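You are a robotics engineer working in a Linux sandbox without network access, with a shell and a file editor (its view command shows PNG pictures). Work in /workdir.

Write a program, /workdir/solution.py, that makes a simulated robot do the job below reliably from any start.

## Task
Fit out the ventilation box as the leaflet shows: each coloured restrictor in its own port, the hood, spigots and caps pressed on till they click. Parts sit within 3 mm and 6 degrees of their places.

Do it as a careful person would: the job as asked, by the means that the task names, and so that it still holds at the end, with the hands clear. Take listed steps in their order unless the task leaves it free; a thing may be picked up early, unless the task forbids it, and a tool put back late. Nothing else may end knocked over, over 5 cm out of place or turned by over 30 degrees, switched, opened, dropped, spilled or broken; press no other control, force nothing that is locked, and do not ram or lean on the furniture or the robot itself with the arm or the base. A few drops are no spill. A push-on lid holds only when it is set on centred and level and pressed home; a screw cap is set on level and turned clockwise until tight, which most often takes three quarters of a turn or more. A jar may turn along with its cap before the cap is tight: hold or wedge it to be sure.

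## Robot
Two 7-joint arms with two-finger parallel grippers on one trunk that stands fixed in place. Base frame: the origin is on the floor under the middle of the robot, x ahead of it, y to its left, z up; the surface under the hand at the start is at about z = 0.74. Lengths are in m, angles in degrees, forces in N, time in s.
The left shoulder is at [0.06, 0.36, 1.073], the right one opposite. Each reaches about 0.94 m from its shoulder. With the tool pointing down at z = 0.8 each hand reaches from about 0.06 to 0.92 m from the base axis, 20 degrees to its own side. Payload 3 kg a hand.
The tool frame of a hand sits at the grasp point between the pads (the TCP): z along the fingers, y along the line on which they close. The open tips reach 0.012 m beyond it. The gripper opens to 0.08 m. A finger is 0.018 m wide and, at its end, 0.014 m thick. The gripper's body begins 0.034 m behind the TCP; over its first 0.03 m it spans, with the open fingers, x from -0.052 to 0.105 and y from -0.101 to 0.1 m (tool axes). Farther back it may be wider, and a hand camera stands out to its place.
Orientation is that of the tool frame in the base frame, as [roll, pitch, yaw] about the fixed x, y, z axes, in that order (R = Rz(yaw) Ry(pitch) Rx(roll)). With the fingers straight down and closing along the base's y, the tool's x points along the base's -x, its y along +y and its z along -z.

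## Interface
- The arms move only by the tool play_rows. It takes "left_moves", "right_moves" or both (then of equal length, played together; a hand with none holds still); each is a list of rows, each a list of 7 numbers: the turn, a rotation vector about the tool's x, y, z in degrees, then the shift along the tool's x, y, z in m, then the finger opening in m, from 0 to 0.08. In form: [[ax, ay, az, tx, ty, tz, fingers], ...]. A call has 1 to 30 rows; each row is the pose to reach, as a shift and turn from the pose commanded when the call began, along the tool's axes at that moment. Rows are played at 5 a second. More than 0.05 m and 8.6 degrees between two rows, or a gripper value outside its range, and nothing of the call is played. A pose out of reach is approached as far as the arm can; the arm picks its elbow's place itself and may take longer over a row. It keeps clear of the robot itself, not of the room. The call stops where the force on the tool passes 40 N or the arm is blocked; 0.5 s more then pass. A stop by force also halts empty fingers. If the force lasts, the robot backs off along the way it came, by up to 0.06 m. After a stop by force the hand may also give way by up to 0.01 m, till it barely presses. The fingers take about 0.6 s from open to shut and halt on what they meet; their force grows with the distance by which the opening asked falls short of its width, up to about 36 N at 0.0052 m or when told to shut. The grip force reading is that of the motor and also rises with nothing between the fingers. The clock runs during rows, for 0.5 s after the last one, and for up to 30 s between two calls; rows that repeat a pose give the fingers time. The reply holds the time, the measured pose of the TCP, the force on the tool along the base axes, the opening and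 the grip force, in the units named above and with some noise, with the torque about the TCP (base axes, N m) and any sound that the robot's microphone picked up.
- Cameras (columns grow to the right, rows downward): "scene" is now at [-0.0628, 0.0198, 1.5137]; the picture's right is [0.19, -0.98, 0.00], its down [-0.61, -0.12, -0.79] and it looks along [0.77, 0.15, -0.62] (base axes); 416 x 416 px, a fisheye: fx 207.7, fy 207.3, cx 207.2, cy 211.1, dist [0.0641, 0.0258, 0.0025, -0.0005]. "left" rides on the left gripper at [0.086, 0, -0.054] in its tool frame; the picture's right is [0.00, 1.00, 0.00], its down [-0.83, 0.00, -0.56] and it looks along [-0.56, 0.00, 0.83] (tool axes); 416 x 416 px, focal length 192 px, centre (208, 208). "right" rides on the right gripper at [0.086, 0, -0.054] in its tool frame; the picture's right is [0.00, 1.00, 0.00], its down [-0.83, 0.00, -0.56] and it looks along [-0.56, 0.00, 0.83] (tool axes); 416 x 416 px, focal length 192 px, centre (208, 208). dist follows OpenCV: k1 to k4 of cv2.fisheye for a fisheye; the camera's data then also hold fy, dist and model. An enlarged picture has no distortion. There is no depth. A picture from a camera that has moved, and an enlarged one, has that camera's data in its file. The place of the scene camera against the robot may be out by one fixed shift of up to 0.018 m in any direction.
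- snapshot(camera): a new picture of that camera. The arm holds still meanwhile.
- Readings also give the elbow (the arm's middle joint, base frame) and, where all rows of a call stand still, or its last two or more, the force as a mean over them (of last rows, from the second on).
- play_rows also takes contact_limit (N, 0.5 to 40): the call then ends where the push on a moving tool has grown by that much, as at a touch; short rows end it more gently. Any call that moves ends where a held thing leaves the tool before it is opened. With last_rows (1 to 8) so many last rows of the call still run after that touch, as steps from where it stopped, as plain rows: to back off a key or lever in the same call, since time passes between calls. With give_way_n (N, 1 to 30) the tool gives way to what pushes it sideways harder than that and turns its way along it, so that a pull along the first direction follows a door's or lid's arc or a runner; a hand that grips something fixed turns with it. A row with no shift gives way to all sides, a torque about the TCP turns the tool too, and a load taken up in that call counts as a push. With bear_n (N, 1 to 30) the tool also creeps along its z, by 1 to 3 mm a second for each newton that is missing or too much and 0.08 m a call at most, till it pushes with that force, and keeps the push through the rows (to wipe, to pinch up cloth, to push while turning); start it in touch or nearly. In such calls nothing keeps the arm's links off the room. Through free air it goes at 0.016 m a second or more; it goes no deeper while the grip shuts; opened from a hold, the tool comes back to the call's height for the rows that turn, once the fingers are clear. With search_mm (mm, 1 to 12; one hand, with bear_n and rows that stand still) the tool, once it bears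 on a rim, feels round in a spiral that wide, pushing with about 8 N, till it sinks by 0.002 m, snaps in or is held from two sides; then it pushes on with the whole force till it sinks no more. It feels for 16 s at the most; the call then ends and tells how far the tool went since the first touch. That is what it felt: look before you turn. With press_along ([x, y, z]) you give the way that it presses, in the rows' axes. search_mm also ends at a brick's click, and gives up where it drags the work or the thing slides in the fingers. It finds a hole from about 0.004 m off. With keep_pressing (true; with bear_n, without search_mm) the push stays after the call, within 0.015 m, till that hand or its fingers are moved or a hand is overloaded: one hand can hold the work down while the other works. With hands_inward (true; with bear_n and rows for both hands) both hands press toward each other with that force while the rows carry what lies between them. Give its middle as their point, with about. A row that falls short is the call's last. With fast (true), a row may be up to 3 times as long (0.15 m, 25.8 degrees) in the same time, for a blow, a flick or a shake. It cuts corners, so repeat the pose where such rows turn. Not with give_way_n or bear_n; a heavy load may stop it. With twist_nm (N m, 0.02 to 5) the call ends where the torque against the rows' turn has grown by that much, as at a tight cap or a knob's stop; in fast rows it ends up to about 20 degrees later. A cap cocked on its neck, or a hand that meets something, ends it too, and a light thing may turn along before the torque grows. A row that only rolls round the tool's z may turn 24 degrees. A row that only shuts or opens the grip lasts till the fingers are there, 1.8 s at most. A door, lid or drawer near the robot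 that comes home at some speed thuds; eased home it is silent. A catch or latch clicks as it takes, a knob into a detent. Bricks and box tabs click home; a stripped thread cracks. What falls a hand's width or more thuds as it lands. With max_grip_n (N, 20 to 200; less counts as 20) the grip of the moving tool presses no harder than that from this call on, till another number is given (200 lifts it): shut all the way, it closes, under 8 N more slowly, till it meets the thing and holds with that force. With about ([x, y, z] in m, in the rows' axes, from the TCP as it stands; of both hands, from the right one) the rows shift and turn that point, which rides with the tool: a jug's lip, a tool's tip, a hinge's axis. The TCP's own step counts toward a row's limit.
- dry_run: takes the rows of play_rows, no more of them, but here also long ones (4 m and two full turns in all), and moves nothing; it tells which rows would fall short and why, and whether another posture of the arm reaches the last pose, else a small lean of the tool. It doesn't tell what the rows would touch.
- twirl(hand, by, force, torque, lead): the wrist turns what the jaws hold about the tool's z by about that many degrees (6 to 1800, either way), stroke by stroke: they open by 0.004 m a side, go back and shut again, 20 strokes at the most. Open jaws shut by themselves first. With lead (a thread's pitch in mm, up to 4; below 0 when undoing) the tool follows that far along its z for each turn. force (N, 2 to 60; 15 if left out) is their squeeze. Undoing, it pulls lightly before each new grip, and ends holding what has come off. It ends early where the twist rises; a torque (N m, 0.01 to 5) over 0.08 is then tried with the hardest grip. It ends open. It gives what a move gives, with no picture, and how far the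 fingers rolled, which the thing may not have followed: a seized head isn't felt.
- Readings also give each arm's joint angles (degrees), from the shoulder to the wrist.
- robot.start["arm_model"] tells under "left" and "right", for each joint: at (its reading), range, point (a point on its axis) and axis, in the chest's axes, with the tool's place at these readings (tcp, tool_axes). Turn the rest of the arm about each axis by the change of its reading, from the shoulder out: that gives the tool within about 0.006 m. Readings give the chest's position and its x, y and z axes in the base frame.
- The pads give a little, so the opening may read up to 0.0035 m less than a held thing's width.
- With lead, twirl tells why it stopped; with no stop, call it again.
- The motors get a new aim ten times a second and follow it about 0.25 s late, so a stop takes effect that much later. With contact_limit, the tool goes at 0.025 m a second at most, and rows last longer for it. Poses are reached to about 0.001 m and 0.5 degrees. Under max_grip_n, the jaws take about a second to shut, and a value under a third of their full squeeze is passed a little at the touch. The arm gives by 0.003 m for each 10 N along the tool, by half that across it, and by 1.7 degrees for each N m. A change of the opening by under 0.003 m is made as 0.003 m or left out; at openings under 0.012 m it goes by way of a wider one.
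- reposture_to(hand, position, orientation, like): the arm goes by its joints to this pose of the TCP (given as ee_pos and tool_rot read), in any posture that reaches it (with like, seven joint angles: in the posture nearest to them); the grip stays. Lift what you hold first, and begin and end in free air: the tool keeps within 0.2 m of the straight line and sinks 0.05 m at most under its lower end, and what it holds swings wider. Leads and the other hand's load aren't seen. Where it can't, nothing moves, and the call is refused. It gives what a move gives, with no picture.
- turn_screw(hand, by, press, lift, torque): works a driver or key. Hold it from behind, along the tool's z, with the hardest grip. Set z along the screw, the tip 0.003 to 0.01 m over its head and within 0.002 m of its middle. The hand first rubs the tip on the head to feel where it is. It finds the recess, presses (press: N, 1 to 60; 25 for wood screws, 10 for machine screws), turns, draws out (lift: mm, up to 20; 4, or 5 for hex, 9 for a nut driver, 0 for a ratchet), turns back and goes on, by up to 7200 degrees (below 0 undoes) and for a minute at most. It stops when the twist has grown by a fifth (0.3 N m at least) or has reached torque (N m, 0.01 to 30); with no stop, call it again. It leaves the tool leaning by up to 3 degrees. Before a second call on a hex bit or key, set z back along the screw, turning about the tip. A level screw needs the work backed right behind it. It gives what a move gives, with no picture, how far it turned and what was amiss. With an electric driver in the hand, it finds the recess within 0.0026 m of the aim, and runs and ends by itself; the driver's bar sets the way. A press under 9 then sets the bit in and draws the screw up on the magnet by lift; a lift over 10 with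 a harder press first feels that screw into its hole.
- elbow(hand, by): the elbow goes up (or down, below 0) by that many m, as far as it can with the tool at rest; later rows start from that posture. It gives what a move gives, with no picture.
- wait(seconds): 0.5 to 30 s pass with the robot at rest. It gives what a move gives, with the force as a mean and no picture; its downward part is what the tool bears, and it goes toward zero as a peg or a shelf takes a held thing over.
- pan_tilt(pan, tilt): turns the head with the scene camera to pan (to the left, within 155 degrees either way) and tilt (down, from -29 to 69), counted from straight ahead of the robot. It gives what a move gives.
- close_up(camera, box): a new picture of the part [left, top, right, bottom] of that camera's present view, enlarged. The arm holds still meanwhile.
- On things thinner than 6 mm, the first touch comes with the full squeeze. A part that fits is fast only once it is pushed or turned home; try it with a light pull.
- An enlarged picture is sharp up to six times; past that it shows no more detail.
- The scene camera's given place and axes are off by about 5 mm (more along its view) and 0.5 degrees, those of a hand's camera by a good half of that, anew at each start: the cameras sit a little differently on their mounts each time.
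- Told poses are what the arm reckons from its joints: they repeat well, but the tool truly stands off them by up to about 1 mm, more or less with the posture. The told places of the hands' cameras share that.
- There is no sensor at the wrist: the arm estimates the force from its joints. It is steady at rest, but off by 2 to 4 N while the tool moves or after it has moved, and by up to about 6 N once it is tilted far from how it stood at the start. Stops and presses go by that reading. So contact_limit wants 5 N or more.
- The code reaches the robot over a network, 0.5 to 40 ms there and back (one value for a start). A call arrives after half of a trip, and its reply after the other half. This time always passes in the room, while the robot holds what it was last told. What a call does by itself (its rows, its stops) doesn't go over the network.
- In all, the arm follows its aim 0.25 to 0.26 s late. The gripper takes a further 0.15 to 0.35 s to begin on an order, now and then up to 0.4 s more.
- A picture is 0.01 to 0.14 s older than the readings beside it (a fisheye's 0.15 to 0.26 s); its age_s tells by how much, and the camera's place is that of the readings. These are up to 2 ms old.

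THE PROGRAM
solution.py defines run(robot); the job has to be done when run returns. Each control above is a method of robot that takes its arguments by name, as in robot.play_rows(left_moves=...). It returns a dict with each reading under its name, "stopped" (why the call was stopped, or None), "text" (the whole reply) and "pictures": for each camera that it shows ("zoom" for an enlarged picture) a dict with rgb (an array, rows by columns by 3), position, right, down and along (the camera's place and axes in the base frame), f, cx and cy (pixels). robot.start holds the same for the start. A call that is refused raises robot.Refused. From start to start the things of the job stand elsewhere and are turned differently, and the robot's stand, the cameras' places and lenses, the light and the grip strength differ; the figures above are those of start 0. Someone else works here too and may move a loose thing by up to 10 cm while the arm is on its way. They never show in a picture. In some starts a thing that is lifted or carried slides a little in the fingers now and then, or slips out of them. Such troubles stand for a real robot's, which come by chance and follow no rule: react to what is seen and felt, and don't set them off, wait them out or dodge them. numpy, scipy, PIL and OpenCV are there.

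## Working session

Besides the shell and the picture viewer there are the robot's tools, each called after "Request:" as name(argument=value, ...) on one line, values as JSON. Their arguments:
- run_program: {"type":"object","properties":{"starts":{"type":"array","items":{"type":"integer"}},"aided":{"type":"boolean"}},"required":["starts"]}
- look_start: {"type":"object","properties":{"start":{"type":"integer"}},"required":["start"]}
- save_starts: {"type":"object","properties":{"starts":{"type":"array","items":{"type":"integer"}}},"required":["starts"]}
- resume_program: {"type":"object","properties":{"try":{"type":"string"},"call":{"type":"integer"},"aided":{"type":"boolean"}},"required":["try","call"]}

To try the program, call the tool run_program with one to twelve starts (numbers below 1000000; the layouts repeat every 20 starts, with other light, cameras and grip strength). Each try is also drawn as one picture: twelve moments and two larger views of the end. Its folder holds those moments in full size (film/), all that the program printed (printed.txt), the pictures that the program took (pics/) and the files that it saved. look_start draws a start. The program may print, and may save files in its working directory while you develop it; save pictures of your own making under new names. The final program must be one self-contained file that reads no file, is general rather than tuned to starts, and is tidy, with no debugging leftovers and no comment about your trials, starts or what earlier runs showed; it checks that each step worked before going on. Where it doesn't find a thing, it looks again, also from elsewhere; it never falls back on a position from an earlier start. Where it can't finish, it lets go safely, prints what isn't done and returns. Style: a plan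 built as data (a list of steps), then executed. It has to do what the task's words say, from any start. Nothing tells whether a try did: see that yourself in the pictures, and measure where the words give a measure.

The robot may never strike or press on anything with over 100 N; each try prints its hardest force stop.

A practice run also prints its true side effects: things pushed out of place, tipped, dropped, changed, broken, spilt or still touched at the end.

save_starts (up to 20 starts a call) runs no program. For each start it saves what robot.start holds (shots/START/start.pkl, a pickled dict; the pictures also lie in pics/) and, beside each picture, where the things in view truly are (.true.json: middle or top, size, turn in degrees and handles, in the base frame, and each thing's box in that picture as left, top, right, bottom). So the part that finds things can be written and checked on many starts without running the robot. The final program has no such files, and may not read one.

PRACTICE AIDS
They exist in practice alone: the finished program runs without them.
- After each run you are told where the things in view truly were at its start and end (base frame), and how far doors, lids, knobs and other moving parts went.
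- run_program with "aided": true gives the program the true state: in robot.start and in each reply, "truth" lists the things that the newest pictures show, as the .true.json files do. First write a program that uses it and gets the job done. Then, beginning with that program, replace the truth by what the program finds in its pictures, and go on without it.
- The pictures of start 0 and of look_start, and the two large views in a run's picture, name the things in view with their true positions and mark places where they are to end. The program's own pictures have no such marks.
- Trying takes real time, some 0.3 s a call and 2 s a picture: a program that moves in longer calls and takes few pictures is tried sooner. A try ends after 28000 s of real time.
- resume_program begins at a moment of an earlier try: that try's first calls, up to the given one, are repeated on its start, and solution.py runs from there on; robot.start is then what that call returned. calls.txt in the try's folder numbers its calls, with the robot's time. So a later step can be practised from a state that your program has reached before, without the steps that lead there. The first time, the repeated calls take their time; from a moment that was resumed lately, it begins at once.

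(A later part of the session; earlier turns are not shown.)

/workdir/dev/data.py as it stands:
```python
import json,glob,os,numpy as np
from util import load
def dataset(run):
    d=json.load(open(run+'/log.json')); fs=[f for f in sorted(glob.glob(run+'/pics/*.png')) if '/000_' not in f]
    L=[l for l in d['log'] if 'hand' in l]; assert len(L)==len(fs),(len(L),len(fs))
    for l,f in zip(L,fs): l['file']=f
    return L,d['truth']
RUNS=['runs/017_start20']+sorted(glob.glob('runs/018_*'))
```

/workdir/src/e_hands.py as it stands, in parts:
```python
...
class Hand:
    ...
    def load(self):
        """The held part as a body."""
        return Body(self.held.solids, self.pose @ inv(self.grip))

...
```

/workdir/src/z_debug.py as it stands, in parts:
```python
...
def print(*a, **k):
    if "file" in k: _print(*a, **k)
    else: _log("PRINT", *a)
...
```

```bash
cd /workdir && cat src/c_vision.py
```

```text
# ---------------------------------------------------------------- pictures

# Colours as (log red/green, log blue/green) in a picture that is balanced on the board.
CHROMA = {"board": (0.32, -0.39), "table": (-0.27, 0.02), "grey": (0.06, -0.03), "blue": (-0.46, 0.49),
          "green": (-0.80, -0.57), "yellow": (0.28, -1.15), "red": (1.25, -0.14), "orange": (0.79, -0.88)}
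# The tints by which an edge of a colour may stand out, where that is not by the colour alone.
CUES = {"white": ["white", "grey", "light"], "black": ["black", "dark"], "green": ["green", "light"],
        "yellow": ["yellow", "light"], "red": ["red", "light", "warm"], "orange": ["orange", "warm"],
        "any": ["light", "dark"]}


def ramp(values, low, high):
    return np.clip((values - low) / (high - low), 0, 1)


def chroma_of(rgb):
    logs = np.log(rgb + 4)
    return logs[..., [0, 2]] - logs[..., [1]]


class Camera:
    """What is learnt about a hand's camera: its colour cast and how it sits on its mount."""

    def __init__(self):
        self.cast = np.zeros(2)
        self.error = np.eye(4)

    def balance(self, views):
        chroma = np.vstack([chroma_of(view.rgb).reshape(-1, 2) for view in views]) - CHROMA["board"]
        for tolerance in (0.2, 0.12):
            board = chroma[norm(chroma - self.cast, axis=1) < tolerance]
            if len(board) > 2000:
                self.cast = np.median(board, axis=0)


class View:
    """A picture of a hand's camera, with the gripper that is in its way."""

    def __init__(self, picture, camera, hand):
        self.camera, self.hand = camera, hand
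        self.rgb = cv2.GaussianBlur(np.asarray(picture["rgb"], np.float32), (0, 0), 0.7)
        self.f = picture["f"]
        self.centre = np.array([picture["cx"], picture["cy"]])
        self.size = np.array(self.rgb.shape[1::-1])
        self.told = shift(*picture["position"])
        axes = np.column_stack([picture[name] for name in ("right", "down", "along")])
        self.told[:3, :3] = Rotation.from_matrix(axes).as_matrix()
        self.tints = {}
        self.screens = []       # other bodies that are in its way

    @property
    def pose(self):
        return self.told @ self.camera.error

    def project(self, points):
        """Pixels of points, and the size of a pixel at each of them."""
        local = place(inv(self.pose), points)
        grain = np.maximum(local[..., 2], 1e-3) / self.f
        return self.centre + local[..., :2] / grain[..., None], grain

    def shows(self, points, bodies=()):
        pixels, _ = self.project(points)
        shown = ((pixels > 4) & (pixels < self.size - 4)).all(-1)
        for body, margin in [(self.hand, 0.0015)] + [(body, 0.0) for body in (*self.screens, *bodies)]:
            back = inv(body.pose)
            eye, local = place(back, self.pose[:3, 3]), place(back, points)
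            rays = unit(local - eye)
            towards = np.array([solid.middle for solid in body.solids]) - eye
            radii = np.array([solid.radius for solid in body.solids]) + margin
            crossed = (rays @ towards.T) ** 2 > (towards ** 2).sum(1) - radii ** 2
            for index in np.flatnonzero(crossed[shown].any(0)):
                near = shown & crossed[:, index]
                shown[near] = ~body.solids[index].hides(eye, local[near], margin)
        return shown

    @staticmethod
    def sample(image, pixels):
        pixels = (pixels - 0.5).clip(-10, 5000).astype(np.float32)
        return cv2.remap(image, pixels[..., 0], pixels[..., 1], cv2.INTER_LINEAR,
                         borderMode=cv2.BORDER_REPLICATE)

    def blind(self, bodies):
        """The pixels that the gripper or one of the bodies covers."""
        mask = np.zeros(self.rgb.shape[:2], np.uint8)
        for body in [self.hand, *bodies]:
            if (place(inv(self.pose) @ body.pose, body.solids[0].corners)[:, 2] > 0).all():
                mask |= silhouette(body.solids, body.pose, self)[0] > 0
        return cv2.dilate(mask, np.ones((3, 3), np.uint8)) > 0

    def tint(self, name):
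        """How much each pixel has of a colour, from 0 to 1; light, dark and warm count by contrast."""
        if not self.tints:
            chroma = chroma_of(self.rgb) - self.camera.cast.astype(np.float32)
            apart = {colour: norm(chroma - np.float32(spot), axis=-1) for colour, spot in CHROMA.items()}
            for colour in CHROMA:
                others = np.min([apart[other] for other in CHROMA if other != colour], axis=0)
                self.tints[colour] = ramp(others - apart[colour], -0.16, 0.16)
            light = np.log(self.rgb.mean(-1) + 4)
            usual = np.median(light)
            ground = self.tints["board"] > 0.8
            if ground.mean() > 0.1:
                usual = np.median(light[ground])
            dull = 1 - ramp(apart["grey"], 0.45, 0.7)
            self.tints["white"] = self.tints["grey"] * ramp(light - usual, -0.6, 0.1)
            self.tints["black"] = dull * ramp(usual - light + 0.3 * self.tints["grey"], 0.45, 1.0)
            self.tints.update(light=2.5 * light, dark=-2.5 * light, warm=3 * chroma[..., 0])
        return self.tints[name]


# ---------------------------------------------------------------- fitting models to edges

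Edges = namedtuple("Edges", "points pixels normals grain tints")
Fit = namedtuple("Fit", "pose support length")


def strokes(starts, ends, tints, pose, view):
    """Points every few pixels along segments that run clockwise round a region in the picture."""
    (first, _), (last, _) = view.project(place(pose, starts)), view.project(place(pose, ends))
    lengths = norm(last - first, axis=1).clip(1e-6, 2000)
    walked = np.cumsum(lengths)
    spacing = max(2.0, walked[-1] / 1500)
    marks = np.arange(spacing / 2, walked[-1], spacing)
    index = np.searchsorted(walked, marks)
    share = 1 - (walked[index] - marks) / lengths[index]
    points = starts[index] + share[:, None] * (ends - starts)[index]
    normals = unit(last - first)[index][:, ::-1] * (1, -1)
    pixels, grain = view.project(place(pose, points))
    return Edges(points, pixels, normals, grain, np.asarray(tints)[index])


def pick_edges(edges, chosen):
    return Edges(*(column[chosen] for column in edges))


def join_edges(sets):
    return Edges(*map(np.concatenate, zip(*sets)))


def silhouette(solids, pose, view):
    """The pixels that solids cover, and the segments round each solid."""
    mask = np.zeros(view.rgb.shape[:2], np.float32)
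    starts, ends = [], []
    pixels, _ = view.project(place(pose, np.vstack([solid.corners for solid in solids])))
    pixels = pixels.clip(-5000, 5000).astype(np.float32)
    for solid, flat in zip(solids, np.split(pixels, np.cumsum([len(s.corners) for s in solids]))):
        order = cv2.convexHull(flat, returnPoints=False).ravel()
        cv2.fillConvexPoly(mask, np.int32(flat[order] * 16 - 8), 1.0, shift=4)
        starts.append(solid.corners[order])
        ends.append(solid.corners[np.roll(order, -1)])
    return mask, np.vstack(starts), np.vstack(ends)


def part_edges(kind, pose, view):
    mask, starts, ends = silhouette(kind.solids, pose, view)
    tint = "any" if kind is CAP and pose[2, 3] > DECK - 0.03 else kind.colour
    edges = strokes(starts, ends, [tint] * len(starts), pose, view)
    if not len(edges.points):
        return edges
    beside = edges.pixels[:, None] + edges.normals[:, None] * np.array([[2.0], [3.0]])
    return pick_edges(edges, view.sample(mask, beside).max(1) < 0.5)


def housing_edges(pose, view):
    loops = [(loop[::-1], tint) for loops, tint in ((DISCS, "dark"), (LABELS, "light"), ([TOP], "grey"))
             for loop in loops]
    edges = strokes(np.vstack([loop for loop, _ in loops]),
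                    np.vstack([np.roll(loop, -1, axis=0) for loop, _ in loops]),
                    [tint for loop, tint in loops for _ in loop], pose, view)
    eye = place(inv(pose), view.pose[:3, 3])
    at_rim = edges.points + (eye - edges.points) * COLLAR / eye[2]
    from_port = norm(at_rim[:, None, :2] - np.array(list(PORTS.values())), axis=-1).min(1)
    # The top's outline stands out only where no side wall shows beside it.
    inward = np.where(abs(edges.points[:, 1:2]) > TOP[2, 1] - 1e-6, (0, -1, 0), (-1, 0, 0)) * np.sign(edges.points)
    seen = {"dark": from_port < BORE - 0.001, "light": from_port > 0.026,
            "grey": ((eye - edges.points) * inward).sum(1) > 0}
    return pick_edges(edges, np.select([edges.tints == tint for tint in seen], list(seen.values()), False))


def match(edges, view, reach, slide):
    """Find each edge point in the picture, within reach of where the best common slide puts it.

    Returns how far out each was found, in pixels, and how clear it is, from 0 to 1.
    """
    grain = np.median(edges.grain)
    reach, slide = max(1.5, reach / grain), int(slide / grain)
    half = int(2 * (reach + 1.42 * slide)) + 7
    steps = np.arange(-half, half + 1) / 2
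    pixels = edges.pixels[:, None] + steps[:, None] * edges.normals[:, None]
    colour = view.sample(view.rgb, pixels)
    sharp = norm(colour[:, 5:-3] - colour[:, 3:-5], axis=-1)
    right = np.zeros(sharp.shape)
    for name in set(edges.tints):
        chosen = edges.tints == name
        for cue in CUES.get(name, [name]):
            tint = view.sample(view.tint(cue), pixels[chosen])
            right[chosen] = np.clip(tint[:, :-8] - tint[:, 8:], right[chosen], 1)
    steps, half = steps[4:-4], half - 4
    clear = right * sharp / (sharp + 6)
    rows = np.arange(len(clear))
    expected = np.zeros(len(clear))
    if slide:
        stride = max(1, slide // 12)
        line = np.arange(-(slide // stride), slide // stride + 1) * stride
        out = np.array(list(itertools.product(line, line))) @ edges.normals.T
        wide = cv2.dilate(clear, np.ones((1, 2 * stride + 1)))
        wide = cv2.blur(wide, (3, 1))
        expected = out[wide[rows, np.rint(2 * out).astype(int) + half].sum(1).argmax()]
    near = abs(steps - expected[:, None]) <= reach
    best = np.where(near, sharp * np.sqrt(right), 0).argmax(1).clip(1, len(steps) - 2)
    before, peak, after = (sharp[rows, best + i] for i in (-1, 0, 1))
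    between = np.clip((after - before) / (2 * np.maximum(2 * peak - before - after, 1e-3)), -1, 1)
    return steps[best] + between / 2, clear[rows, best] * near[rows, best]


def fit(edges_of, guess, views, freedom, bodies=(), slide=0.008, about=np.eye(4), start=None):
    """Move a model from guess until its edges lie on those of the pictures.

    freedom holds how far it may be expected to shift (m) and turn (degrees) along and about the axes
    of about, a frame in the model. Outlines may also lie a little outside or inside the model all round.
    The result's support is the share of the visible edge that was found.
    """
    spread = np.r_[freedom[:3], np.radians(freedom[3:]), 0.7]
    base, off = guess @ about, inv(about)
    step = np.zeros(6) if start is None else step_of(inv(base) @ start @ inv(off))
    support = length = swell = 0.0
    for reach, slide in ((slide / 2, slide), (slide / 3, 0), (0.002, 0), (0.0012, 0), (0.0008, 0)):
        pose = base @ nudge(step) @ off
        found = []
        for view in views:
            edges = edges_of(pose, view)
            edges = pick_edges(edges, view.shows(place(pose, edges.points), bodies))
            if len(edges.points) < 10:
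                continue
            out, clear = match(edges, view, reach, slide)
            seen = edges.pixels + out[:, None] * edges.normals - view.centre
            planes = unit(np.c_[edges.normals, -(edges.normals * seen).sum(1) / view.f])
            to_model = inv(base) @ view.pose
            planes = planes @ to_model[:3, :3].T
            found.append(np.c_[place(off, edges.points), planes, planes @ to_model[:3, 3],
                               0.0001 + 0.35 * edges.grain, clear, np.full(len(out), 1 / len(out)), edges.grain])
        if not found:
            return Fit(pose, 0.0, 0.0)
        found = np.vstack(found)
        points, planes, (offsets, noise, clear, share, grain) = found[:, :3], found[:, 3:6], found[:, 6:].T
        for _ in range(5):
            moved = place(nudge(step), points)
            misses = (moved * planes).sum(1) - offsets + swell * noise
            weights = 40 * share * clear / noise ** 2 / (1 + (misses / np.maximum(reach / 3, noise)) ** 2) ** 2
            slopes = np.c_[planes, np.cross(moved - step[:3], planes), noise]
            change = np.linalg.solve(slopes.T @ (weights[:, None] * slopes) + np.diag(spread ** -2.0),
                                     -slopes.T @ (weights * misses) - np.r_[step, swell] / spread ** 2)
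            step = np.r_[step[:3] + change[:3], step_of(nudge(change[:6]) @ nudge(step))[3:]]
            swell += change[6]
        support = float(np.mean((clear > 0.15) & (abs(misses) < 0.0004 + noise)))
        length = float(2 * grain.sum())
    return Fit(base @ nudge(step) @ off, support, length)


def calibrate(camera, views, guess):
    """Find how a camera sits on its mount from its views of the housing. Returns the housing, or None."""
    marks, sights = TOP * 0.6, []
    for view in views:
        best = max((fit(housing_edges, guess, [view], (0.02, 0.02, 0.02, 1.5, 1.5, 3), slide=0.012,
                        start=guess @ shift(z=z)) for z in (-0.006, 0, 0.006)), key=lambda f: f.support)
        if best.support > 0.55:
            sights.append((view.told, place(inv(view.pose) @ best.pose, marks)))
    if len(sights) < 3:
        return None
    usual = np.array([0.003, 0.003, 0.005, 0.004, 0.004, 0.004, 0.1, 0.1, 0.0002, 0.0005, 0.0005, 0.1])

    def misses(numbers):
        housing = place(guess @ nudge(numbers[6:]), marks)
        apart = [place(told @ nudge(numbers[:6]), seen) - housing for told, seen in sights]
        return np.r_[np.ravel(apart) / 0.0006, numbers / usual]

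    numbers = least_squares(misses, np.zeros(12), loss="soft_l1", f_scale=2.0, x_scale=0.005).x
    camera.error = nudge(numbers[:6])
    return guess @ nudge(numbers[6:])
```

```bash
cd /workdir && cat src/d_finding.py src/z_debug.py dev/ed.py dev/summ.py dev/replay.py
```

```text
# ---------------------------------------------------------------- finding things

WORKSPACE = (0.15, 1.15), (-0.75, 0.85)
CELL = 0.004


def plan_view(views, image_of, z, screens=()):
    """What the views show of the level z, as seen from above; 0 where nothing is seen."""
    points = lattice(*WORKSPACE, z, CELL)
    total, weight = 0.0, 1.0
    for view in views:
        pixels, grain = view.project(points)
        share = view.shows(points.reshape(-1, 3), screens).reshape(grain.shape) / grain ** 2
        total, weight = total + share * view.sample(image_of(view), pixels), weight + share
    return points, np.float32(total / weight)


def find_housing(views, seated=()):
    """Look for a grey top with six dark ports and a slot. seated holds the bodies that ride on it."""
    points, dark = plan_view(views, lambda view: view.tint("black"), DECK)
    _, grey = plan_view(views, lambda view: view.tint("grey") * (1 - view.tint("black")), DECK)
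    patch = lattice((-0.22, 0.221), (-0.22, 0.221), -0.001, CELL)
    peaks = []
    for yaw in range(0, 360, 4):
        local = place(turn(z=-yaw), patch)
        from_port = norm(local[..., None, :2] - np.array(list(PORTS.values())), axis=-1).min(-1)
        holes = (from_port < 0.014) | ((abs(local[..., 0] - SLOT) < 0.006) & (abs(local[..., 1]) < 0.06))
        beyond = CASE.distance(local)
        top, around = (beyond < 0) & (from_port > 0.026) & ~holes, (beyond > 0.005) & (beyond < 0.02)
        score = (cv2.filter2D(dark, -1, np.float32(holes / holes.sum()))
                 + cv2.filter2D(grey, -1, np.float32(top / top.sum() - 0.5 * around / around.sum())))
        peaks.append((score.max(), shift(*points.reshape(-1, 3)[score.argmax()]) @ turn(z=yaw)))
    guesses = [pose for _, pose in sorted(peaks, key=lambda peak: -peak[0])[:3]]
    guesses.append(guesses[0] @ shift(x=0.03) @ turn(z=180))
    fits = [fit(housing_edges, guess, [view], (0.01, 0.01, 0.003, 0.5, 0.5, 3),
                [Body(body.solids, guess @ body.pose) for body in seated], slide=0.012)
            for guess in guesses for view in views]
    best = max(fits, key=lambda found: (found.support - 0.4) * found.length)
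    if best.support < 0.45 or best.length < 0.3:
        return None
    return shift(*best.pose[:2, 3], DECK) @ turn(z=heading(best.pose[:, 0]))


def find_board(views, housing):
    points, brown = plan_view(views, lambda view: view.tint("board"), BOARD, [Body([CASE, INLET], housing)])
    mask = cv2.morphologyEx(np.uint8(brown > 0.6), cv2.MORPH_OPEN, np.ones((4, 4), np.uint8))
    mask |= CASE.distance(place(inv(housing), points)) < 0.01
    _, labels, sizes, _ = cv2.connectedComponentsWithStats(mask)
    largest = labels == 1 + sizes[1:, cv2.CC_STAT_AREA].argmax()
    middle, size, yaw = cv2.minAreaRect(np.float32(points[largest][:, :2]))
    if size[0] > size[1]:
        size, yaw = size[::-1], yaw - 90
    if abs(np.array(size) - 2 * BOARD_HALF).max() > 0.03:
        return None
    return shift(*middle, BOARD) @ turn(z=wrap(yaw, 180))


def hints(kind, view, blind, spots, attitudes):
    """Poses on the spots in which a part would be filled with its colour in the view."""
    tint = view.tint(kind.colour) * ~blind
    apart = cv2.distanceTransform(np.uint8(cv2.blur(tint, (2, 2)) < 0.5), cv2.DIST_L2, 3)
    pixels, grain = view.project(spots + (0, 0, kind.size[2] / 2))
    spots = spots[(view.sample(apart, pixels) * grain < 0.03) & ((pixels > 0) & (pixels < view.size)).all(-1)]
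    if not len(spots):
        return []
    spots = spots[::1 + len(spots) // 30000]
    tint = (tint + cv2.dilate(tint, np.ones((3, 3), np.uint8))) / 2 + np.float32(0.3) * blind
    tint = np.pad(tint[1:-1, 1:-1], 1, constant_values=0.3)
    scores = []
    for attitude in attitudes:
        skin = place(attitude, kind.skin)
        pattern = np.vstack([spread_out(skin, 24), spread_out(skin[skin[:, 2] > skin[:, 2].max() - 0.003], 24)])
        scores.append(view.sample(tint, view.project(spots[:, None] + pattern)[0]).mean(1))
    best, poses = np.max(scores, axis=0), []
    if kind is CAP:     # it hardly differs from the housing in colour
        contrast = cv2.morphologyEx(view.tint("light"), cv2.MORPH_GRADIENT, np.ones((4, 4))).clip(0, 0.5)
        best *= 0.5 + view.sample(contrast, view.project(spots[:, None] + circle(0.029, 0.0136))[0]).mean(1)
    while best.max() > 0.45 and len(poses) < kind.count + 2:
        index = best.argmax()
        poses.append(shift(*spots[index]) @ attitudes[np.argmax([score[index] for score in scores])])
        best[norm(spots - spots[index], axis=1) < kind.size[1] * 0.7] = 0
    return poses


def rests_on(bodies, kind, pose):
    """The ways in which a part may come to rest on the bodies from about this pose, flat or leaning."""
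    middle = place(pose, (0, 0, kind.size[2] / 2))
    points = place(pose, kind.skin)
    points = points[points[:, 2] < middle[2]]
    rise = level(points, bodies) - points[:, 2]
    plane = np.c_[np.ones(len(points)), (points - middle)[:, :2]]
    slopes = []
    for weight in ((0, 0), (0.006, 0), (-0.006, 0), (0, 0.006), (0, -0.006)):
        slope = linprog((1, *weight), -plane, -rise, bounds=[(None, None), (-0.5, 0.5), (-0.5, 0.5)]).x
        if all(norm(slope[1:] - other[1:]) > 0.08 for other in slopes):
            slopes.append(slope)
    return [shift(*middle + (0, 0, up)) @ nudge([0, 0, 0, along_y, -along_x, 0]) @ shift(*-middle) @ pose
            for up, along_x, along_y in slopes]


def along_bar(kind, pose, view):
    """The pose of a restrictor turned so that its bar lies where the hole has the colour of the disc."""
    *_, crossbar, knob = kind.solids
    hole = crossbar.corners[:, 0].max()
    radii = np.linspace(0.0069, hole - 0.0007, 6)
    rings = np.array([circle(radius, 0.005, 360) for radius in (*radii, hole + 0.0012)])
    centred = fit(partial(part_edges, kind), pose, [view], (0.001, 0.001, 0.0003, 0.3, 0.3, 0.01), slide=0.002).pose
    points = place(centred, rings)
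    shown = view.shows(points.reshape(-1, 3), [Body([knob], centred)]).reshape(rings.shape[:2])[:-1]
    colours = np.log(view.sample(view.rgb, view.project(points)[0]) + 4)
    unlike = norm(colours[:-1] - np.median(colours[-1], axis=0), axis=-1).clip(0, 0.7) * shown
    votes = shown * unlike.sum(1, keepdims=True) / shown.sum(1, keepdims=True).clip(1) - unlike
    wide = np.degrees(np.arcsin(0.0024 / radii))[:, None]
    scores = [(votes * ramp(wide - abs(wrap(np.arange(360) - yaw, 180)), -5, 5)).sum() for yaw in range(180)]
    return pose @ turn(z=np.argmax(scores))


@dataclass(eq=False)
class Part:
    kind: Kind
    pose: np.ndarray


class Scene:
    """What is known of the room: the housing, the board, the loose parts and the steps done."""

    def __init__(self):
        self.housing = self.board = self.stand = None
        self.loose, self.done = [], []
        self.failed = []        # poses of the TCP from which a part was to be taken in vain
        self.handled = set()    # the kinds of which a part was carried, and so may lie on the housing

    def seated(self):
        return [Part(step.kind, self.housing @ seat_of(step)) for step in self.done]

    def parts(self, but=None):
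        return [part for part in self.loose + self.seated() if part is not but]

    def fixtures(self):
        return [Body([CASE, INLET], self.housing), Body([LEAFLET], self.board)]

    def rims(self, solids):
        return [Body(solids, self.housing @ shift(*port)) for port in PORTS.values()]

    def obstacles(self, but=None):
        stand = [] if self.stand is None else [Body([STAND], self.stand)]
        return [*self.fixtures(), Body([PLATE, BENCH], self.board), *stand, *self.rims([RIM_HULL]),
                *(Body(part.kind.bulk, part.pose) for part in self.parts(but))]

    def screens(self, but=None):
        """The bodies that can hide something from a camera."""
        return [*self.fixtures(), *self.rims(RIM), *(Body(part.kind.solids, part.pose) for part in self.parts(but))]

    def gaps(self, points, but=None):
        """How near the points come to each obstacle within 3 cm."""
        gaps = []
        for body in self.obstacles(but):
            local = place(inv(body.pose), points)
            for solid in body.solids:
                near = local[((local > solid.corners.min(0) - 0.03) & (local < solid.corners.max(0) + 0.03)).all(1)]
                gaps.append(solid.distance(near).min(initial=0.03))
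        return np.array(gaps)

    def rests(self, kind, pose):
        """How a part may rest at about this pose: on the board, over its edge, or on the housing."""
        flat = shift(*pose[:3, 3]) @ turn(z=heading(pose[:, 0]))
        if pose[2, 3] < DECK - 0.03:
            return rests_on([Body([PLATE, BENCH], self.board)], kind, flat)
        supports = [Body([CASE], self.housing), Body([BENCH], self.board), *self.rims(RIM),
                    *(Body(part.kind.bulk, part.pose) for part in self.seated())]
        places = [self.housing @ shift(*spot, kind.seat) for spot in PLACES.values()]
        return [*rests_on(supports, kind, flat), at_height(flat, DECK),
                *(at_height(flat, spot[2, 3]) for spot in places if norm((spot - pose)[:2, 3]) < 0.008)]

    def measure(self, kind, pose, views, but=None, slide=0.008):
        """Fit a part that rests near the pose."""
        screens, edges_of = self.screens(but), partial(part_edges, kind)
        fits = []
        for rest in self.rests(kind, pose):
            tilt = 0.6 if slant(rest) < 2 and rest[2, 3] < DECK - 0.03 else 4
            fits.append(fit(edges_of, rest, views, (0.006, 0.006, 0.0004 + 0.0003 * tilt, tilt, tilt, 8), screens, slide))
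        best = max(fits, key=lambda found: found.support - 0.003 * slant(found.pose))
        if kind.barred and best.support > 0.3:
            turned = along_bar(kind, best.pose, views[0])
            best = fit(edges_of, turned, views, (0.001, 0.001, 0.0003, 0.5, 0.5, 0.01), screens, 0.002)
        return best

    def edges(self, pose, view):
        """The edges of the housing, and of the parts that are fast on it, that the view shows."""
        parts = [Body(step.kind.solids, pose @ seat_of(step)) for step in self.done]
        edges = housing_edges(pose, view)
        sets = [pick_edges(edges, view.shows(place(pose, edges.points), parts))]
        for step, part in zip(self.done, parts):
            if step.kind in (HOOD, SPIGOT):
                edges = part_edges(step.kind, part.pose, view)
                shown = view.shows(place(part.pose, edges.points), [other for other in parts if other is not part])
                sets.append(pick_edges(edges._replace(points=place(seat_of(step), edges.points)), shown))
        return join_edges(sets)

    def track(self, view, place_name, play=0.005):
        """Measure the housing anew, most exactly at one of its places. Returns the fit's support."""
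        about = shift(*PLACES[place_name])
        found = fit(self.edges, at_height(self.housing, DECK), [view], (play, play, 0.0008, 0.2, 0.2, 300 * play),
                    slide=play + 0.001, about=about)
        support = found.support * min(1, found.length / 0.2)
        if support > 0.45:
            self.housing = shift(*(found.pose @ about)[:3, 3]) @ turn(z=heading(found.pose[:, 0])) @ inv(about)
        return support

    def missing(self, kind):
        return kind.count - sum(part.kind is kind for part in self.parts())

    def taken(self, kind, pose):
        """Whether a part at this pose would lie in something known."""
        points = place(pose, spread_out(kind.skin, 60))
        bodies = self.fixtures() + [Body([part.kind.hull], part.pose) for part in self.parts()]
        return any(np.mean(solid.distance(place(inv(body.pose), points)) < 0.001) > 0.4
                   for body in bodies for solid in body.solids)

    def candidates(self, kind, view):
        """Fits of parts of a kind to what the view shows on the board and the table, or on the housing."""
        attitudes = [turn(z=yaw) for yaw in range(0, 180, 180 if kind.round else 5)]
        blind = view.blind(self.screens())
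        if kind.colour == "white":
            blind |= silhouette([BENCH], self.board, view)[0] == 0
        poses = hints(kind, view, blind, place(self.board, lattice((-0.30, 0.29), (-0.53, 0.53), 0, 0.003)), attitudes)
        if kind in self.handled:
            blind = view.blind([Body(part.kind.solids, part.pose) for part in self.parts()])
            deck = lattice((-0.15, 0.18), (-0.1, 0.1), 0.004, 0.003)
            poses += hints(kind, view, blind, place(self.housing, deck), attitudes)
        return [self.measure(kind, pose, [view], slide=0.005) for pose in poses]

    def discover(self, views):
        """Add the parts that the views show and that are not yet accounted for."""
        for kind in filter(self.missing, KINDS):
            fits = [found for view in views for found in self.candidates(kind, view)
                    if found.support > 0.5 and found.length > 0.1]
            for found in sorted(fits, key=lambda found: -found.support * min(found.length, 0.18)):
                if self.missing(kind) and not self.taken(kind, found.pose):
                    self.loose.append(Part(kind, found.pose))
                    if kind is FILTER and self.stand is None:
                        self.stand = found.pose


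# ---- debug tail
import json, time as _time, traceback, pickle
_LOG = open("log.txt", "w"); _V = []; _S = {"clock": 0, "truth": [], "n": 0, "sup": []}
np.set_printoptions(precision=1, suppress=True, linewidth=200)
def _log(*a): print("%6.1f" % _S["clock"], *a, file=_LOG, flush=True)
def _d(a, b):
    s = step_of(inv(a) @ b); return np.r_[s[:3] * 1000, np.degrees(s[3:])]
def _wrap(cls, name):
    def deco(f):
        old = getattr(cls, name); setattr(cls, name, lambda *a, **k: f(old, *a, **k))
    return deco
_print = print
def print(*a, **k):
    if "file" in k: _print(*a, **k)
    else: _log("PRINT", *a)
class _Robot:
    def __init__(s, r): s.r = r; s.start = r.start; s.Refused = r.Refused
    def __getattr__(s, n):
        def call(**k):
            _S["n"] += 1
            r = getattr(s.r, n)(**k); _S["clock"] = r.get("clock", _S["clock"])
            if r.get("truth"): _S["truth"] = r["truth"]
            if r.get("heard") not in (None, "snap") or (r.get("stopped") and "as was asked" not in r["stopped"]): _log("   #%d" % _S["n"], "heard", r.get("heard"), "stopped", str(r.get("stopped"))[11:60])
            for h in ("left", "right"):
                if h + "_joint angles" in r: _S[h] = r[h + "_joint angles"]
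            return r
        return call
_fit = fit
def fit(*a, **k):
    f = _fit(*a, **k); _S["fit"] = f; _S["sup"].append(f.support); return f
@_wrap(Hand, "look")
def _(old, h, points=None):
    v = old(h, points); j = _S["job"]; sc = j.scene
    _V.append(dict(n=_S["n"], hand=h.side, pose=h.pose, width=h.width, error=h.camera.error, cast=h.camera.cast, held=h.held and KINDS.index(h.held), grip=h.grip,
                   housing=sc.housing, board=sc.board, loose=[(KINDS.index(p.kind), p.pose) for p in sc.loose], done=len(sc.done), stand=sc.stand, handled=[KINDS.index(k) for k in sc.handled], truth=_S["truth"], by=traceback.extract_stack()[-3].name))
    pickle.dump(_V, open("views.pkl", "wb")); return v
def _near(kind, pose):
    c = place(pose, (0, 0, kind.size[2] / 2)); t = [np.array(t["centre"]) for t in _S["truth"] if kind.name.split()[0] in t["name"] and ("hood" in t["name"]) == (kind is HOOD)]
    return (c - min(t, key=lambda p: norm(p - c))) * 1000 if t else ""
@_wrap(Scene, "measure")
def _(old, sc, kind, pose, view, but=None, slide=0.008):
    f = old(sc, kind, pose, view, but, slide)
    if but is not None: _log("  #%d measure %.2f/%.2f" % (_S["n"], f.support, f.length), (f.pose - pose)[:3, 3] * 1000, "slant %.0f" % slant(f.pose), "vs truth", _near(kind, f.pose))
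    return f
@_wrap(Scene, "discover")
def _(old, sc, views):
    n = len(sc.loose); old(sc, views); _log("  #%d discover" % _S["n"], [p.kind.name[:3] for p in sc.loose[n:]], "missing", [k.name[:3] for k in KINDS if sc.missing(k)])
@_wrap(Scene, "track")
def _(old, sc, view, name, play=0.005):
    a = sc.housing @ shift(*PLACES[name]); s = old(sc, view, name, play); f = _S["fit"]
    _log("  #%d track %.2f/%.2f" % (_S["n"], f.support, f.length), _d(a, f.pose @ shift(*PLACES[name])), "z %.1f" % ((sc.housing[2, 3] - DECK) * 1000)); return s
@_wrap(Job, "measure_grip")
def _(old, j, h, view):
    a = h.grip; _S["sup"] = []
    old(j, h, view)
    _log("  #%d grip %s" % (_S["n"], ",".join("%.2f" % s for s in _S["sup"][:2] + ([max(_S["sup"][2:])] if _S["sup"][2:] else []))), _d(inv(h.grip) @ a, np.eye(4)) * -1, "w %.4f" % h.width, "vs truth", _near(h.held, h.load().pose))
@_wrap(Job, "take")
def _(old, j, c, target):
    _log(" #%d take" % _S["n"], c.hand.side, "cost %.1f lean %.0f" % (c.cost, slant(c.grip)), np.round(c.part.pose[:3, 3] * 1000), "relay" if target is None else ""); old(j, c, target)
    _log("  w %.4f twist %.0f" % (c.hand.width, c.hand.twist(c.hand.pose)), "q", np.round(_S[c.hand.side]).astype(int))
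@_wrap(Job, "sits")
def _(old, j, h, step):
    good = old(j, h, step); f = _S["fit"]; seat = j.scene.housing @ seat_of(step)
    t = [t for t in _S["truth"] if step.kind.name.split()[0] in t["name"] and norm(t["centre"][:2] - seat[:2, 3]) < .02]
    _log("  #%d sits %.2f/%.2f" % (_S["n"], f.support, f.length), _d(seat, f.pose), good, "vs truth", _near(step.kind, f.pose), "yaw %.0f" % wrap(t[0]["yaw"] - heading(seat[:, 0]), 180) if t and step.kind.keyed else ""); return good
@_wrap(Hand, "set_fingers")
def _(old, h, w):
    old(h, w)
    if w == 0 and h.width > .001: _S["w"] = h.width; _log("  closed %.4f" % h.width)
_along = along_bar
def along_bar(kind, pose, view):
    p = _along(kind, pose, view)
    if traceback.extract_stack()[-2].name == "bar_is_straight": _log("  #%d bar %.0f" % (_S["n"], wrap(heading((inv(pose) @ p)[:, 0]), 180)))
    return p
@_wrap(Job, "bring_nearer")
def _(old, j):
    a = j.scene.housing; o = j.overreach(a); old(j); _log("nearer %.1f -> %.1f" % (o * 1000, j.overreach(j.scene.housing) * 1000), _d(a, j.scene.housing))
@_wrap(Job, "line_up")
def _(old, j, h, step):
    _S["goal"] = old(j, h, step); return _S["goal"]
@_wrap(Job, "calibrate")
def _(old, j, h):
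    v = old(j, h); _log("cal", h.side, len(v), _d(np.eye(4), h.camera.error), j.scene.housing[:2, 3] * 1000); return v
@_wrap(Job, "carry_out")
def _(old, j, step):
    _log("STEP #%d" % _S["n"], step.kind.name, step.place); return old(j, step)
@_wrap(Hand, "feel")
def _(old, h, goal, limit=6):
    a = (h.pose - goal)[:2, 3] * 1000; r = old(h, goal, limit); _log("  #%d feel from" % _S["n"], a, "to", (h.pose - goal)[:3, 3] * 1000, "F", h.force); return r
@_wrap(Hand, "press")
def _(old, h, *a, **k):
    p = h.pose; play = h.play; t = []
    def rec(*a, **k): play(*a, **k); t.append("%s%s" % (h.force.round(), ((h.pose - p)[2, 3] * 1000).round(1)))
    h.play = rec
    try: r = old(h, *a, **k)
    finally: del h.play
    _log("  #%d press" % _S["n"], r, " ".join(t).replace(". ", " ").replace(".]", "]")); return r
@_wrap(Job, "__init__")
def _(old, j, robot): _S["job"] = j; old(j, robot)
_run = run
def run(robot):
    t = _time.process_time()
    try: _run(_Robot(robot))
    except Exception: _log(traceback.format_exc()); _print("CRASH", traceback.format_exc()[-300:])
    _log("END cpu %.0f" % (_time.process_time() - t), "done", len(_S["job"].scene.done)); _print("done", len(_S["job"].scene.done))
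A,B,C,D,Eh,F,G,Z=['/workdir/src/'+n for n in 'a_geometry.py b_things.py c_vision.py d_finding.py e_hands.py f_planning.py g_job.py z_debug.py'.split()]
def sub(f,a,b,n=1):
    s=open(f).read(); assert s.count(a)>=1,(f,a); open(f,'w').write(s.replace(a,b) if n==0 else s.replace(a,b,n))
def between(f,a,b,new):
    "replace from the start of a up to (not including) b"
    s=open(f).read(); i=s.index(a); j=len(s) if b is None else s.index(b,i); open(f,'w').write(s[:i]+new+s[j:])
import sys,glob,re
for d in sorted(glob.glob('/workdir/runs/'+sys.argv[1]+'*'),key=lambda d:int(d.split('start')[1])):
    L=open(d+'/log.txt').read().split('\n'); out=[]; step=''; feels=0; last=None; rep=0
    def add(s):
        global last,rep
        key=re.sub(r'#\d+','',s)
        if key==last: rep+=1; out[-1]=out[-1].split(' x')[0]+' x%d'%(rep+1)
        else: out.append(s); last=key; rep=0
    n='#0'; yaws=[]
    for l in L:
        m=re.search(r'#\d+',l); n=m.group(0) if m else n
        if 'STEP' in l:
            if feels>2+('cap' in step or 'hood' in step): add('%s feels %d'%(step,feels))
            step=l.split(' ',maxsplit=0)[0].split(n)[1].strip().replace(' restrictor','')+n; feels=0
        elif 'feel' in l: feels+=1
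        elif 'PRINT' in l and 'fitted' not in l: add(n+' '+l.split('PRINT')[1].strip().replace(' restrictor','')[:75])
        elif 'heard' in l: add(n+' '+l.split('heard')[1].strip()[:60])
        elif 'nearer' in l and not re.search(r'(\S+) -> \1',l): add(l[7:50])
        elif ' sits ' in l:
            if 'False' in l: add(n+' sits '+l.split('sits')[1][:10]+' F')
            m=re.search(r'yaw (\S+)',l)
            if m and abs(int(m.group(1)))>3: add(n+' yaw '+m.group(1))
        elif ' bar ' in l:
            if abs(int(l.split()[-1]))>3: add(l[8:].strip())
        elif ' grip ' in l:
            s=[float(x) for x in l.split('grip ')[1].split()[0].split(',')]
            if len(s)>1 and (max(s)<.6 or s[1]>s[0]+.12 or s[-1]>max(s[:2])+.15): add(n+' grip '+l.split('grip ')[1].split(' w ')[0].replace('  ',' '))
        elif ' track ' in l and float(l.split('track ')[1][:4])<.5: add(n+' track '+l.split('track ')[1][:9])
        elif 'Error' in l: add(l)
        elif 'END' in l:
            if feels>3: add('%s feels %d'%(step,feels))
            add(l.strip())
    print('==',d.split('/')[-1],'; '.join(out)[:int(sys.argv[2]) if len(sys.argv)>2 else 900], '' if len('; '.join(out))<900 else '|| '+out[-1])
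import sys; sys.path.insert(0,'/workdir/dev')
from core import *
import pickle
def rundir(run): return run if '/' in run else sorted(glob.glob('/workdir/runs/'+run+'*'))[0]
_C={}
def records(run):
    run=rundir(run)
    if run not in _C:
        R=pickle.load(open(run+'/views.pkl','rb')); fs=sorted([f for f in glob.glob(run+'/pics/*.png') if '/000_' not in f],key=lambda f:int(os.path.basename(f).split('_')[0]))
        for r,f in zip(R,fs): r['file']=f
        _C[run]={r['n']:r for r in R if 'file' in r}
    return _C[run]
def rec(run,n):
    r=records(run)[n]; c=Camera(); c.error,c.cast=r['error'],r['cast']
    v=View(load(r['file']),c,Body(gripper(round(r['width'],3))[:3],r['pose']))
    S=Scene(); S.housing,S.board=r['housing'],r['board']; S.loose=[Part(KINDS[i],p) for i,p in r['loose']]; S.done=STEPS[:r['done']]
    S.stand=r.get('stand'); S.handled={KINDS[i] for i in r.get('handled',[])}
    return v,S,r
if __name__=='__main__':
    ims=[]
    for a in sys.argv[3:]:
        run,n=(a.split(':') if ':' in a else (sys.argv[1],a))
        R=records(run); n=min(R,key=lambda k:abs(k-int(n))); im=cv2.resize(load(R[n]['file'])['rgb'],(416,416)); cv2.putText(im,str(n),(3,15),0,.5,(255,255,0)); ims.append(im)
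    s=float(os.environ.get('SC',.75)); show(cv2.resize(grid(ims,int(sys.argv[2])),None,fx=s,fy=s,interpolation=cv2.INTER_AREA))
```

```bash
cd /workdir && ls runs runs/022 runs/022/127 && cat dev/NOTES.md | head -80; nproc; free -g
```

```text
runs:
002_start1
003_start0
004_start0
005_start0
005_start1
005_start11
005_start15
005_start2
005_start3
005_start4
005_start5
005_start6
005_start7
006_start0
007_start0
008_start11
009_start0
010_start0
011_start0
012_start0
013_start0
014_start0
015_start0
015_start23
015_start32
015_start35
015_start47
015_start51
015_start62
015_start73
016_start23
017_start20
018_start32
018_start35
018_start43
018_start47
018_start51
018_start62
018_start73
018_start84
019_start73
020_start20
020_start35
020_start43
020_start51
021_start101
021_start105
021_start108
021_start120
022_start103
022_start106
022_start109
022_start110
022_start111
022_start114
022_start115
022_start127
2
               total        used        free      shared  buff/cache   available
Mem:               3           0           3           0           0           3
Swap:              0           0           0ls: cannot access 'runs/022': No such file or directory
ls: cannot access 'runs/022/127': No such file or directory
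```

```bash
cd /workdir && df -h . | tail -1; du -sh runs; python dev/summ.py 022 1200; cat /tmp/t32.py; cat dev/core.py; ls runs/022_start127
```

```text
/dev/vda        252G  2.2G   79G   3% /
785M	runs
== 022_start103 nearer 46.4 -> 11.4 [ 32.8 -14.4   0.2  -0.; #37 filter at slot: the filter cannot be set in as it is held; filter slot#31 feels 3; #58 filter at slot: the filter cannot be set in as it is held; filter slot#46 feels 3; #74 filter at slot: the filter cannot be set in as it is held; filter slot#64 feels 3; #144 grip 0.69,0.87 [ 0.4 0.  0.3 -0.8 -4.5 0.2]; #179 bar 4; #420 sits  0.02/0.14 F; seal bed 2#376 feels 6; seal study#429 feels 5; 737.0 END cpu 120 done 16 
== 022_start106 #180 bar 4; 599.6 END cpu 106 done 16 
== 022_start109 #85 grip 0.78,0.91 [ 1.9 -0.4 -2.1 -0.3 -3. -0. ]; 572.1 END cpu 112 done 16 
== 022_start110 #82 grip 0.80,0.93 [ 1.5 0.1 -1.7 -0.1 -3.3 -0.2]; #158 yaw 5; #161 bar 4; yellow bed 1#94 feels 8; 612.9 END cpu 99 done 16 
== 022_start111 #364 sits  0.03/0.15 F; seal study#343 feels 3; 614.0 END cpu 110 done 16 
== 022_start114 #309 sits  0.03/0.15 F; seal lounge#285 feels 3; #340 sits  0.02/0.15 F; seal bed 1#318 feels 3; #396 sits  0.01/0.14 F; seal study#372 feels 3; 637.9 END cpu 107 done 16 
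== 022_start115 nearer 14.1 -> 0.9 [-11.8   7.1  -0.2  -0. ; #393 seal at study: the right hand fell short; seal study#380 feels 3; #427 sits  0.02/0.15 F; seal study#403 feels 3; 691.7 END cpu 117 done 16 
== 022_start127 #47 hood at slot: the left hand fell short x4; #101 green at lounge: the fingers met something on their way to the green; #109 green at lounge: the green is not where it was; #122 None stopped row 9 (left hand): the held thing left the tool; #122 green at lounge: the green slipped out of the fingers; #190 grip 0.81,0.96 [ 2.  0.1 -1.9 0.3 -3.1 -0. ]; yellow bed 2#174 feels 3; #315 spigot at study: the right hand fell short x4; #330 spigot at study: a move was refused (row 1 steps farther than a row can; no; #333 spigot at study: the right hand fell short; #334 spigot at study: a move was refused (row 1 steps farther than a row can; no; #336 spigot at study: the right hand fell short; #336 Not done: spigot at study, seal at lounge, seal at bed 1, seal at bed 2, se; 462.9 END cpu 102 done 9 
import sys,re,pickle; sys.path.insert(0,'/workdir/dev')
from core import *
st=pickle.load(open('shots/0/start.pkl','rb')); M=st['arm_model']
print({k:M['right'][k] for k in ('range',)})
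def fk(side,q):
    m=M[side]; T=np.eye(4); pts=[]
    for p,a,q0,qi in zip(m['point'],m['axis'],m['at'],q):
        pts.append(place(T,p)); T=T@shift(*p)@nudge([0,0,0,*np.radians(qi-q0)*np.array(a)])@shift(*-np.array(p))
    return np.array(pts)+st['chest position']
for run in sorted(glob.glob('runs/021*')):
    side=None; out=[]
    for l in open(run+'/log.txt'):
        if ' take ' in l: side='left' if 'left' in l else 'right'
        m=re.search(r' q \[(.*)\]',l)
        if m: P=fk(side,[float(x) for x in m.group(1).split()]); out.append('%s%.2f/%.2f'%(side[0],P[3,2],P[5,2]))
    print(' '.join(out))
import glob,json,sys,os,time
sys.path.insert(0,'/workdir/dev')
for _f in sorted(glob.glob('/workdir/src/[a-y]_*.py')): exec(compile(open(_f).read(),_f,'exec'))
from util import load, show
from data import dataset, RUNS
np.set_printoptions(precision=2,suppress=True,linewidth=170)
def tool_pose(l):
    T=shift(*l['pos']); T[:3,:3]=Rotation.from_euler('xyz',l['rot'],degrees=True).as_matrix(); return T
def views_of(run):
    L,T=dataset(run); cams={h:Camera() for h in('left','right')}
    for l in L: l['view']=View(load(l['file']),cams[l['hand']],Body(gripper(0.08)[:3],tool_pose(l)))
    for h in cams: cams[h].balance([l['view'] for l in L if l['hand']==h and l['tag']=='over'])
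    return L,T,cams
def kind_of(t):
    n=t['name']
    for k in KINDS:
        if (k.name.split()[0] in n) if 'restr' in k.name else n.endswith(k.name): return k
def true_housing(T):
    t=[t for t in T if 'housing' in t['name']][0]; return shift(*t['centre'][:2],DECK)@turn(z=t['yaw'])
def true_pose(t):
    return shift(*t['centre'])@turn(z=t['yaw'])@shift(z=-t['size'][2]/2)
def overlay(view,edges_of,pose,bodies=(),k=2,box=None):
    im=cv2.resize(view.rgb,None,fx=k,fy=k,interpolation=cv2.INTER_CUBIC).clip(0,255).astype('u1')
    e=edges_of(pose,view); e=pick_edges(e,view.shows(place(pose,e.points),bodies))
    if len(e.points)>5:
        out,clear=match(e,view,.001,0)
        for p,o,c,g in zip(e.pixels,out,clear,e.grain):
            x,y=(p*k).astype(int); im[y:y+1+(k>2),x:x+1+(k>2)]=(0,255,0) if c>.15 and abs(o)*g<.0005+.35*g else (255,0,255)
    return im
def grid(ims,n):
    ims=list(ims)
    while len(ims)%n: ims.append(ims[0]*0)
    return np.vstack([np.hstack(ims[i:i+n]) for i in range(0,len(ims),n)])
def calibrated(run):
    import pickle
    L,T,cams=views_of(run); f=run+'/cal.pkl'
    if os.path.exists(f): H,e=pickle.load(open(f,'rb'))
    else:
        H=[calibrate(cams[h],[l['view'] for l in L if l['tag']=='cal' and l['hand']==h],true_housing(T)) for h in cams]; print([(x-true_housing(T))[:2,3]*1000 for x in H]); H=H[0]; e={h:c.error for h,c in cams.items()}; pickle.dump((H,e),open(f,'wb'))
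    for h in cams: cams[h].error=e[h]
    return L,T,cams,H
calls.txt
film
film.png
log.txt
pics
printed.txt
solution.py
views.pkl
```

```bash
cd /workdir && grep -n "take\|q \[\|PRINT\|STEP" runs/022_start127/log.txt | cut -c1-170; python - <<'E'
import pickle
s=pickle.load(open('shots/7/start.pkl','rb'))
print(s['arm_model'])
E
```

```text
5:  37.4 STEP #22 filter slot
6:  37.4  #22 take left cost 0.4 lean 0 [494. 380. 749.] 
10:  79.5   w 0.0114 twist 42 q [-15   7  12 150  -4  23   0]
18:  91.9 STEP #43 hood slot
19:  91.9  #43 take left cost 0.6 lean 0 [344. 413. 749.] 
21:  99.0 PRINT hood at slot: the left hand fell short
22:  99.0 STEP #48 hood slot
23:  99.0  #48 take left cost 1.6 lean 0 [343. 413. 749.] 
25: 101.8 PRINT hood at slot: the left hand fell short
26: 101.8 STEP #51 hood slot
27: 101.8  #51 take left cost 1.7 lean 0 [343. 413. 749.] 
28: 110.5 PRINT hood at slot: the left hand fell short
29: 110.5 STEP #55 hood slot
30: 110.5  #55 take left cost 2.4 lean 0 [343. 413. 749.] 
32: 121.1 PRINT hood at slot: the left hand fell short
33: 121.1 STEP #61 hood slot
34: 121.1  #61 take left cost 2.4 lean 0 [342. 414. 749.] 
38: 134.2   w 0.0254 twist -21 q [ 10   5  -9 171  12   4 -74]
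47: 162.0 STEP #92 green restrictor lounge
48: 162.0  #92 take left cost 0.5 lean 0 [338. 186. 749.] 
51: 172.9 PRINT green restrictor at lounge: the fingers met something on their way to the green restrictor
52: 172.9 STEP #102 green restrictor lounge
53: 172.9  #102 take left cost 1.6 lean 0 [338. 186. 749.] 
56: 179.3 PRINT green restrictor at lounge: the green restrictor is not where it was
57: 179.3 STEP #109 green restrictor lounge
58: 179.3  #109 take left cost 0.6 lean 0 [330. 157. 749.] 
62: 193.5   w 0.0107 twist 68 q [ 24   6  12 166  -6   9  27]
64: 197.1 PRINT green restrictor at lounge: the green restrictor slipped out of the fingers
65: 197.1 STEP #122 green restrictor lounge
67: 199.5  #124 take left cost 0.9 lean 0 [512. 164. 830.] 
72: 217.7   w 0.0107 twist 68 q [ 19   6   2 149 -30  11  49]
81: 230.2 STEP #150 yellow restrictor bed 1
82: 230.2  #150 take left cost 0.9 lean 0 [333.  46. 749.] 
86: 243.4   w 0.0107 twist 87 q [ 38  14  10 152  -7  15  47]
95: 256.3 STEP #174 yellow restrictor bed 2
96: 256.3  #174 take left cost 1.0 lean 0 [348. 109. 749.] 
100: 269.9   w 0.0107 twist 85 q [ 30  10   9 158  -5  12  43]
115: 289.6 STEP #207 red restrictor study
116: 289.6  #207 take left cost 1.2 lean 0 [349. 258. 749.] 
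120: 306.9   w 0.0108 twist 65 q [  7   3  11 171   0   7  19]
129: 320.3 STEP #234 spigot lounge
130: 320.3  #234 take right cost 0.2 lean 0 [ 351. -161.  749.] 
134: 338.1   w 0.0464 twist 7 q [  4   4  28 164  -9  13 -31]
143: 354.1 STEP #258 spigot bed 1
144: 354.1  #258 take right cost 0.2 lean 0 [ 444. -106.  749.] 
148: 368.8   w 0.0479 twist -7 q [  2  17  28 144 -22  22 -36]
157: 384.9 STEP #285 spigot bed 2
158: 384.9  #285 take right cost 0.5 lean 0 [318. -40. 749.] 
162: 398.3   w 0.0476 twist 55 q [  8  13  38 153 -25  19  28]
171: 412.4 STEP #308 spigot study
172: 412.4  #308 take right cost 1.6 lean 14 [ 305. -302.  748.] 
175: 425.1 PRINT spigot at study: the right hand fell short
176: 425.1 STEP #316 spigot study
177: 425.1  #316 take right cost 1.6 lean 14 [ 307. -304.  747.] 
178: 429.2 PRINT spigot at study: the right hand fell short
179: 429.2 STEP #318 spigot study
180: 429.2  #318 take right cost 1.6 lean 14 [ 307. -304.  747.] 
183: 443.6 PRINT spigot at study: the right hand fell short
184: 443.6 STEP #327 spigot study
185: 443.6  #327 take right cost 1.6 lean 14 [ 307. -304.  747.] 
186: 448.0 PRINT spigot at study: the right hand fell short
187: 448.0 STEP #330 spigot study
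188: 448.0  #330 take right cost 1.7 lean 14 [ 307. -304.  747.] 
189: 453.2 PRINT spigot at study: a move was refused (row 1 steps farther than a row can; nothing moved)
190: 453.2 STEP #333 spigot study
191: 453.2  #333 take right cost 1.7 lean 14 [ 307. -304.  747.] 
192: 455.0 PRINT spigot at study: the right hand fell short
193: 455.0 STEP #334 spigot study
194: 455.0  #334 take right cost 1.9 lean 14 [ 307. -304.  747.] 
195: 456.9 PRINT spigot at study: a move was refused (row 1 steps farther than a row can; nothing moved)
196: 456.9 STEP #336 spigot study
197: 456.9  #336 take right cost 2.6 lean 14 [ 307. -304.  747.] 
198: 460.8 PRINT spigot at study: the right hand fell short
199: 462.9 PRINT Not done: spigot at study, seal at lounge, seal at bed 1, seal at bed 2, seal at study, cap at spare 1, cap at spare 2
{'left': {'at': [3.15, -19.01, 5.02, 136.11, 1.82, 62.83, 7.04], 'range': [[-164.0, 164.0], [-99.0, 99.0], [-164.0, 164.0], [6.0, 174.0], [-164.0, 164.0], [-33.0, 179.0], [-209.0, 119.0]], 'point': [[0.06, 0.36, 0.0], [0.06, 0.36, 0.0], [-0.0428, 0.3656, 0.2988], [0.0344, 0.3542, 0.3255], [0.4105, 0.305, 0.2237], [0.4105, 0.305, 0.2237], [0.4979, 0.2942, 0.1167]], 'axis': [[0.0, 0.0, -1.0], [0.0549, 0.9985, 0.0], [0.3253, -0.0179, -0.9455], [0.1373, 0.9901, 0.0285], [-0.8831, 0.1093, 0.4564], [0.123, 0.9924, 0.0003], [-0.0003, -0.0002, 1.0]], 'slides': [False, False, False, False, False, False, False], 'tcp': [0.4979, 0.2942, 0.0167], 'tool_axes': [[-1.0, 0.0004, -0.0003], [0.0004, 1.0, 0.0002], [0.0003, 0.0002, -1.0]]}, 'right': {'at': [10.49, 7.14, 4.45, 115.15, -0.67, 57.84, 15.31], 'range': [[-164.0, 164.0], [-99.0, 99.0], [-164.0, 164.0], [6.0, 174.0], [-164.0, 164.0], [-33.0, 179.0], [-209.0, 119.0]], 'point': [[0.06, -0.36, 0.0], [0.06, -0.36, 0.0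], [0.0986, -0.3529, 0.3136], [0.1777, -0.3317, 0.3033], [0.5337, -0.2356, 0.1681], [0.5337, -0.2356, 0.1681], [0.6184, -0.2126, 0.0609]], 'axis': [[0.0, 0.0, 1.0], [-0.182, 0.9833, 0.0], [0.1221, 0.0226, 0.9923], [-0.2571, 0.9663, 0.0096], [0.8158, 0.2224, -0.5339], [-0.2632, 0.9648, -0.0003], [-0.0018, -0.0008, -1.0]], 'slides': [False, False, False, False, False, False, False], 'tcp': [0.6182, -0.2126, -0.0391], 'tool_axes': [[-1.0, 0.0008, 0.0018], [0.0008, 1.0, -0.0008], [-0.0018, -0.0008, -1.0]]}}
```

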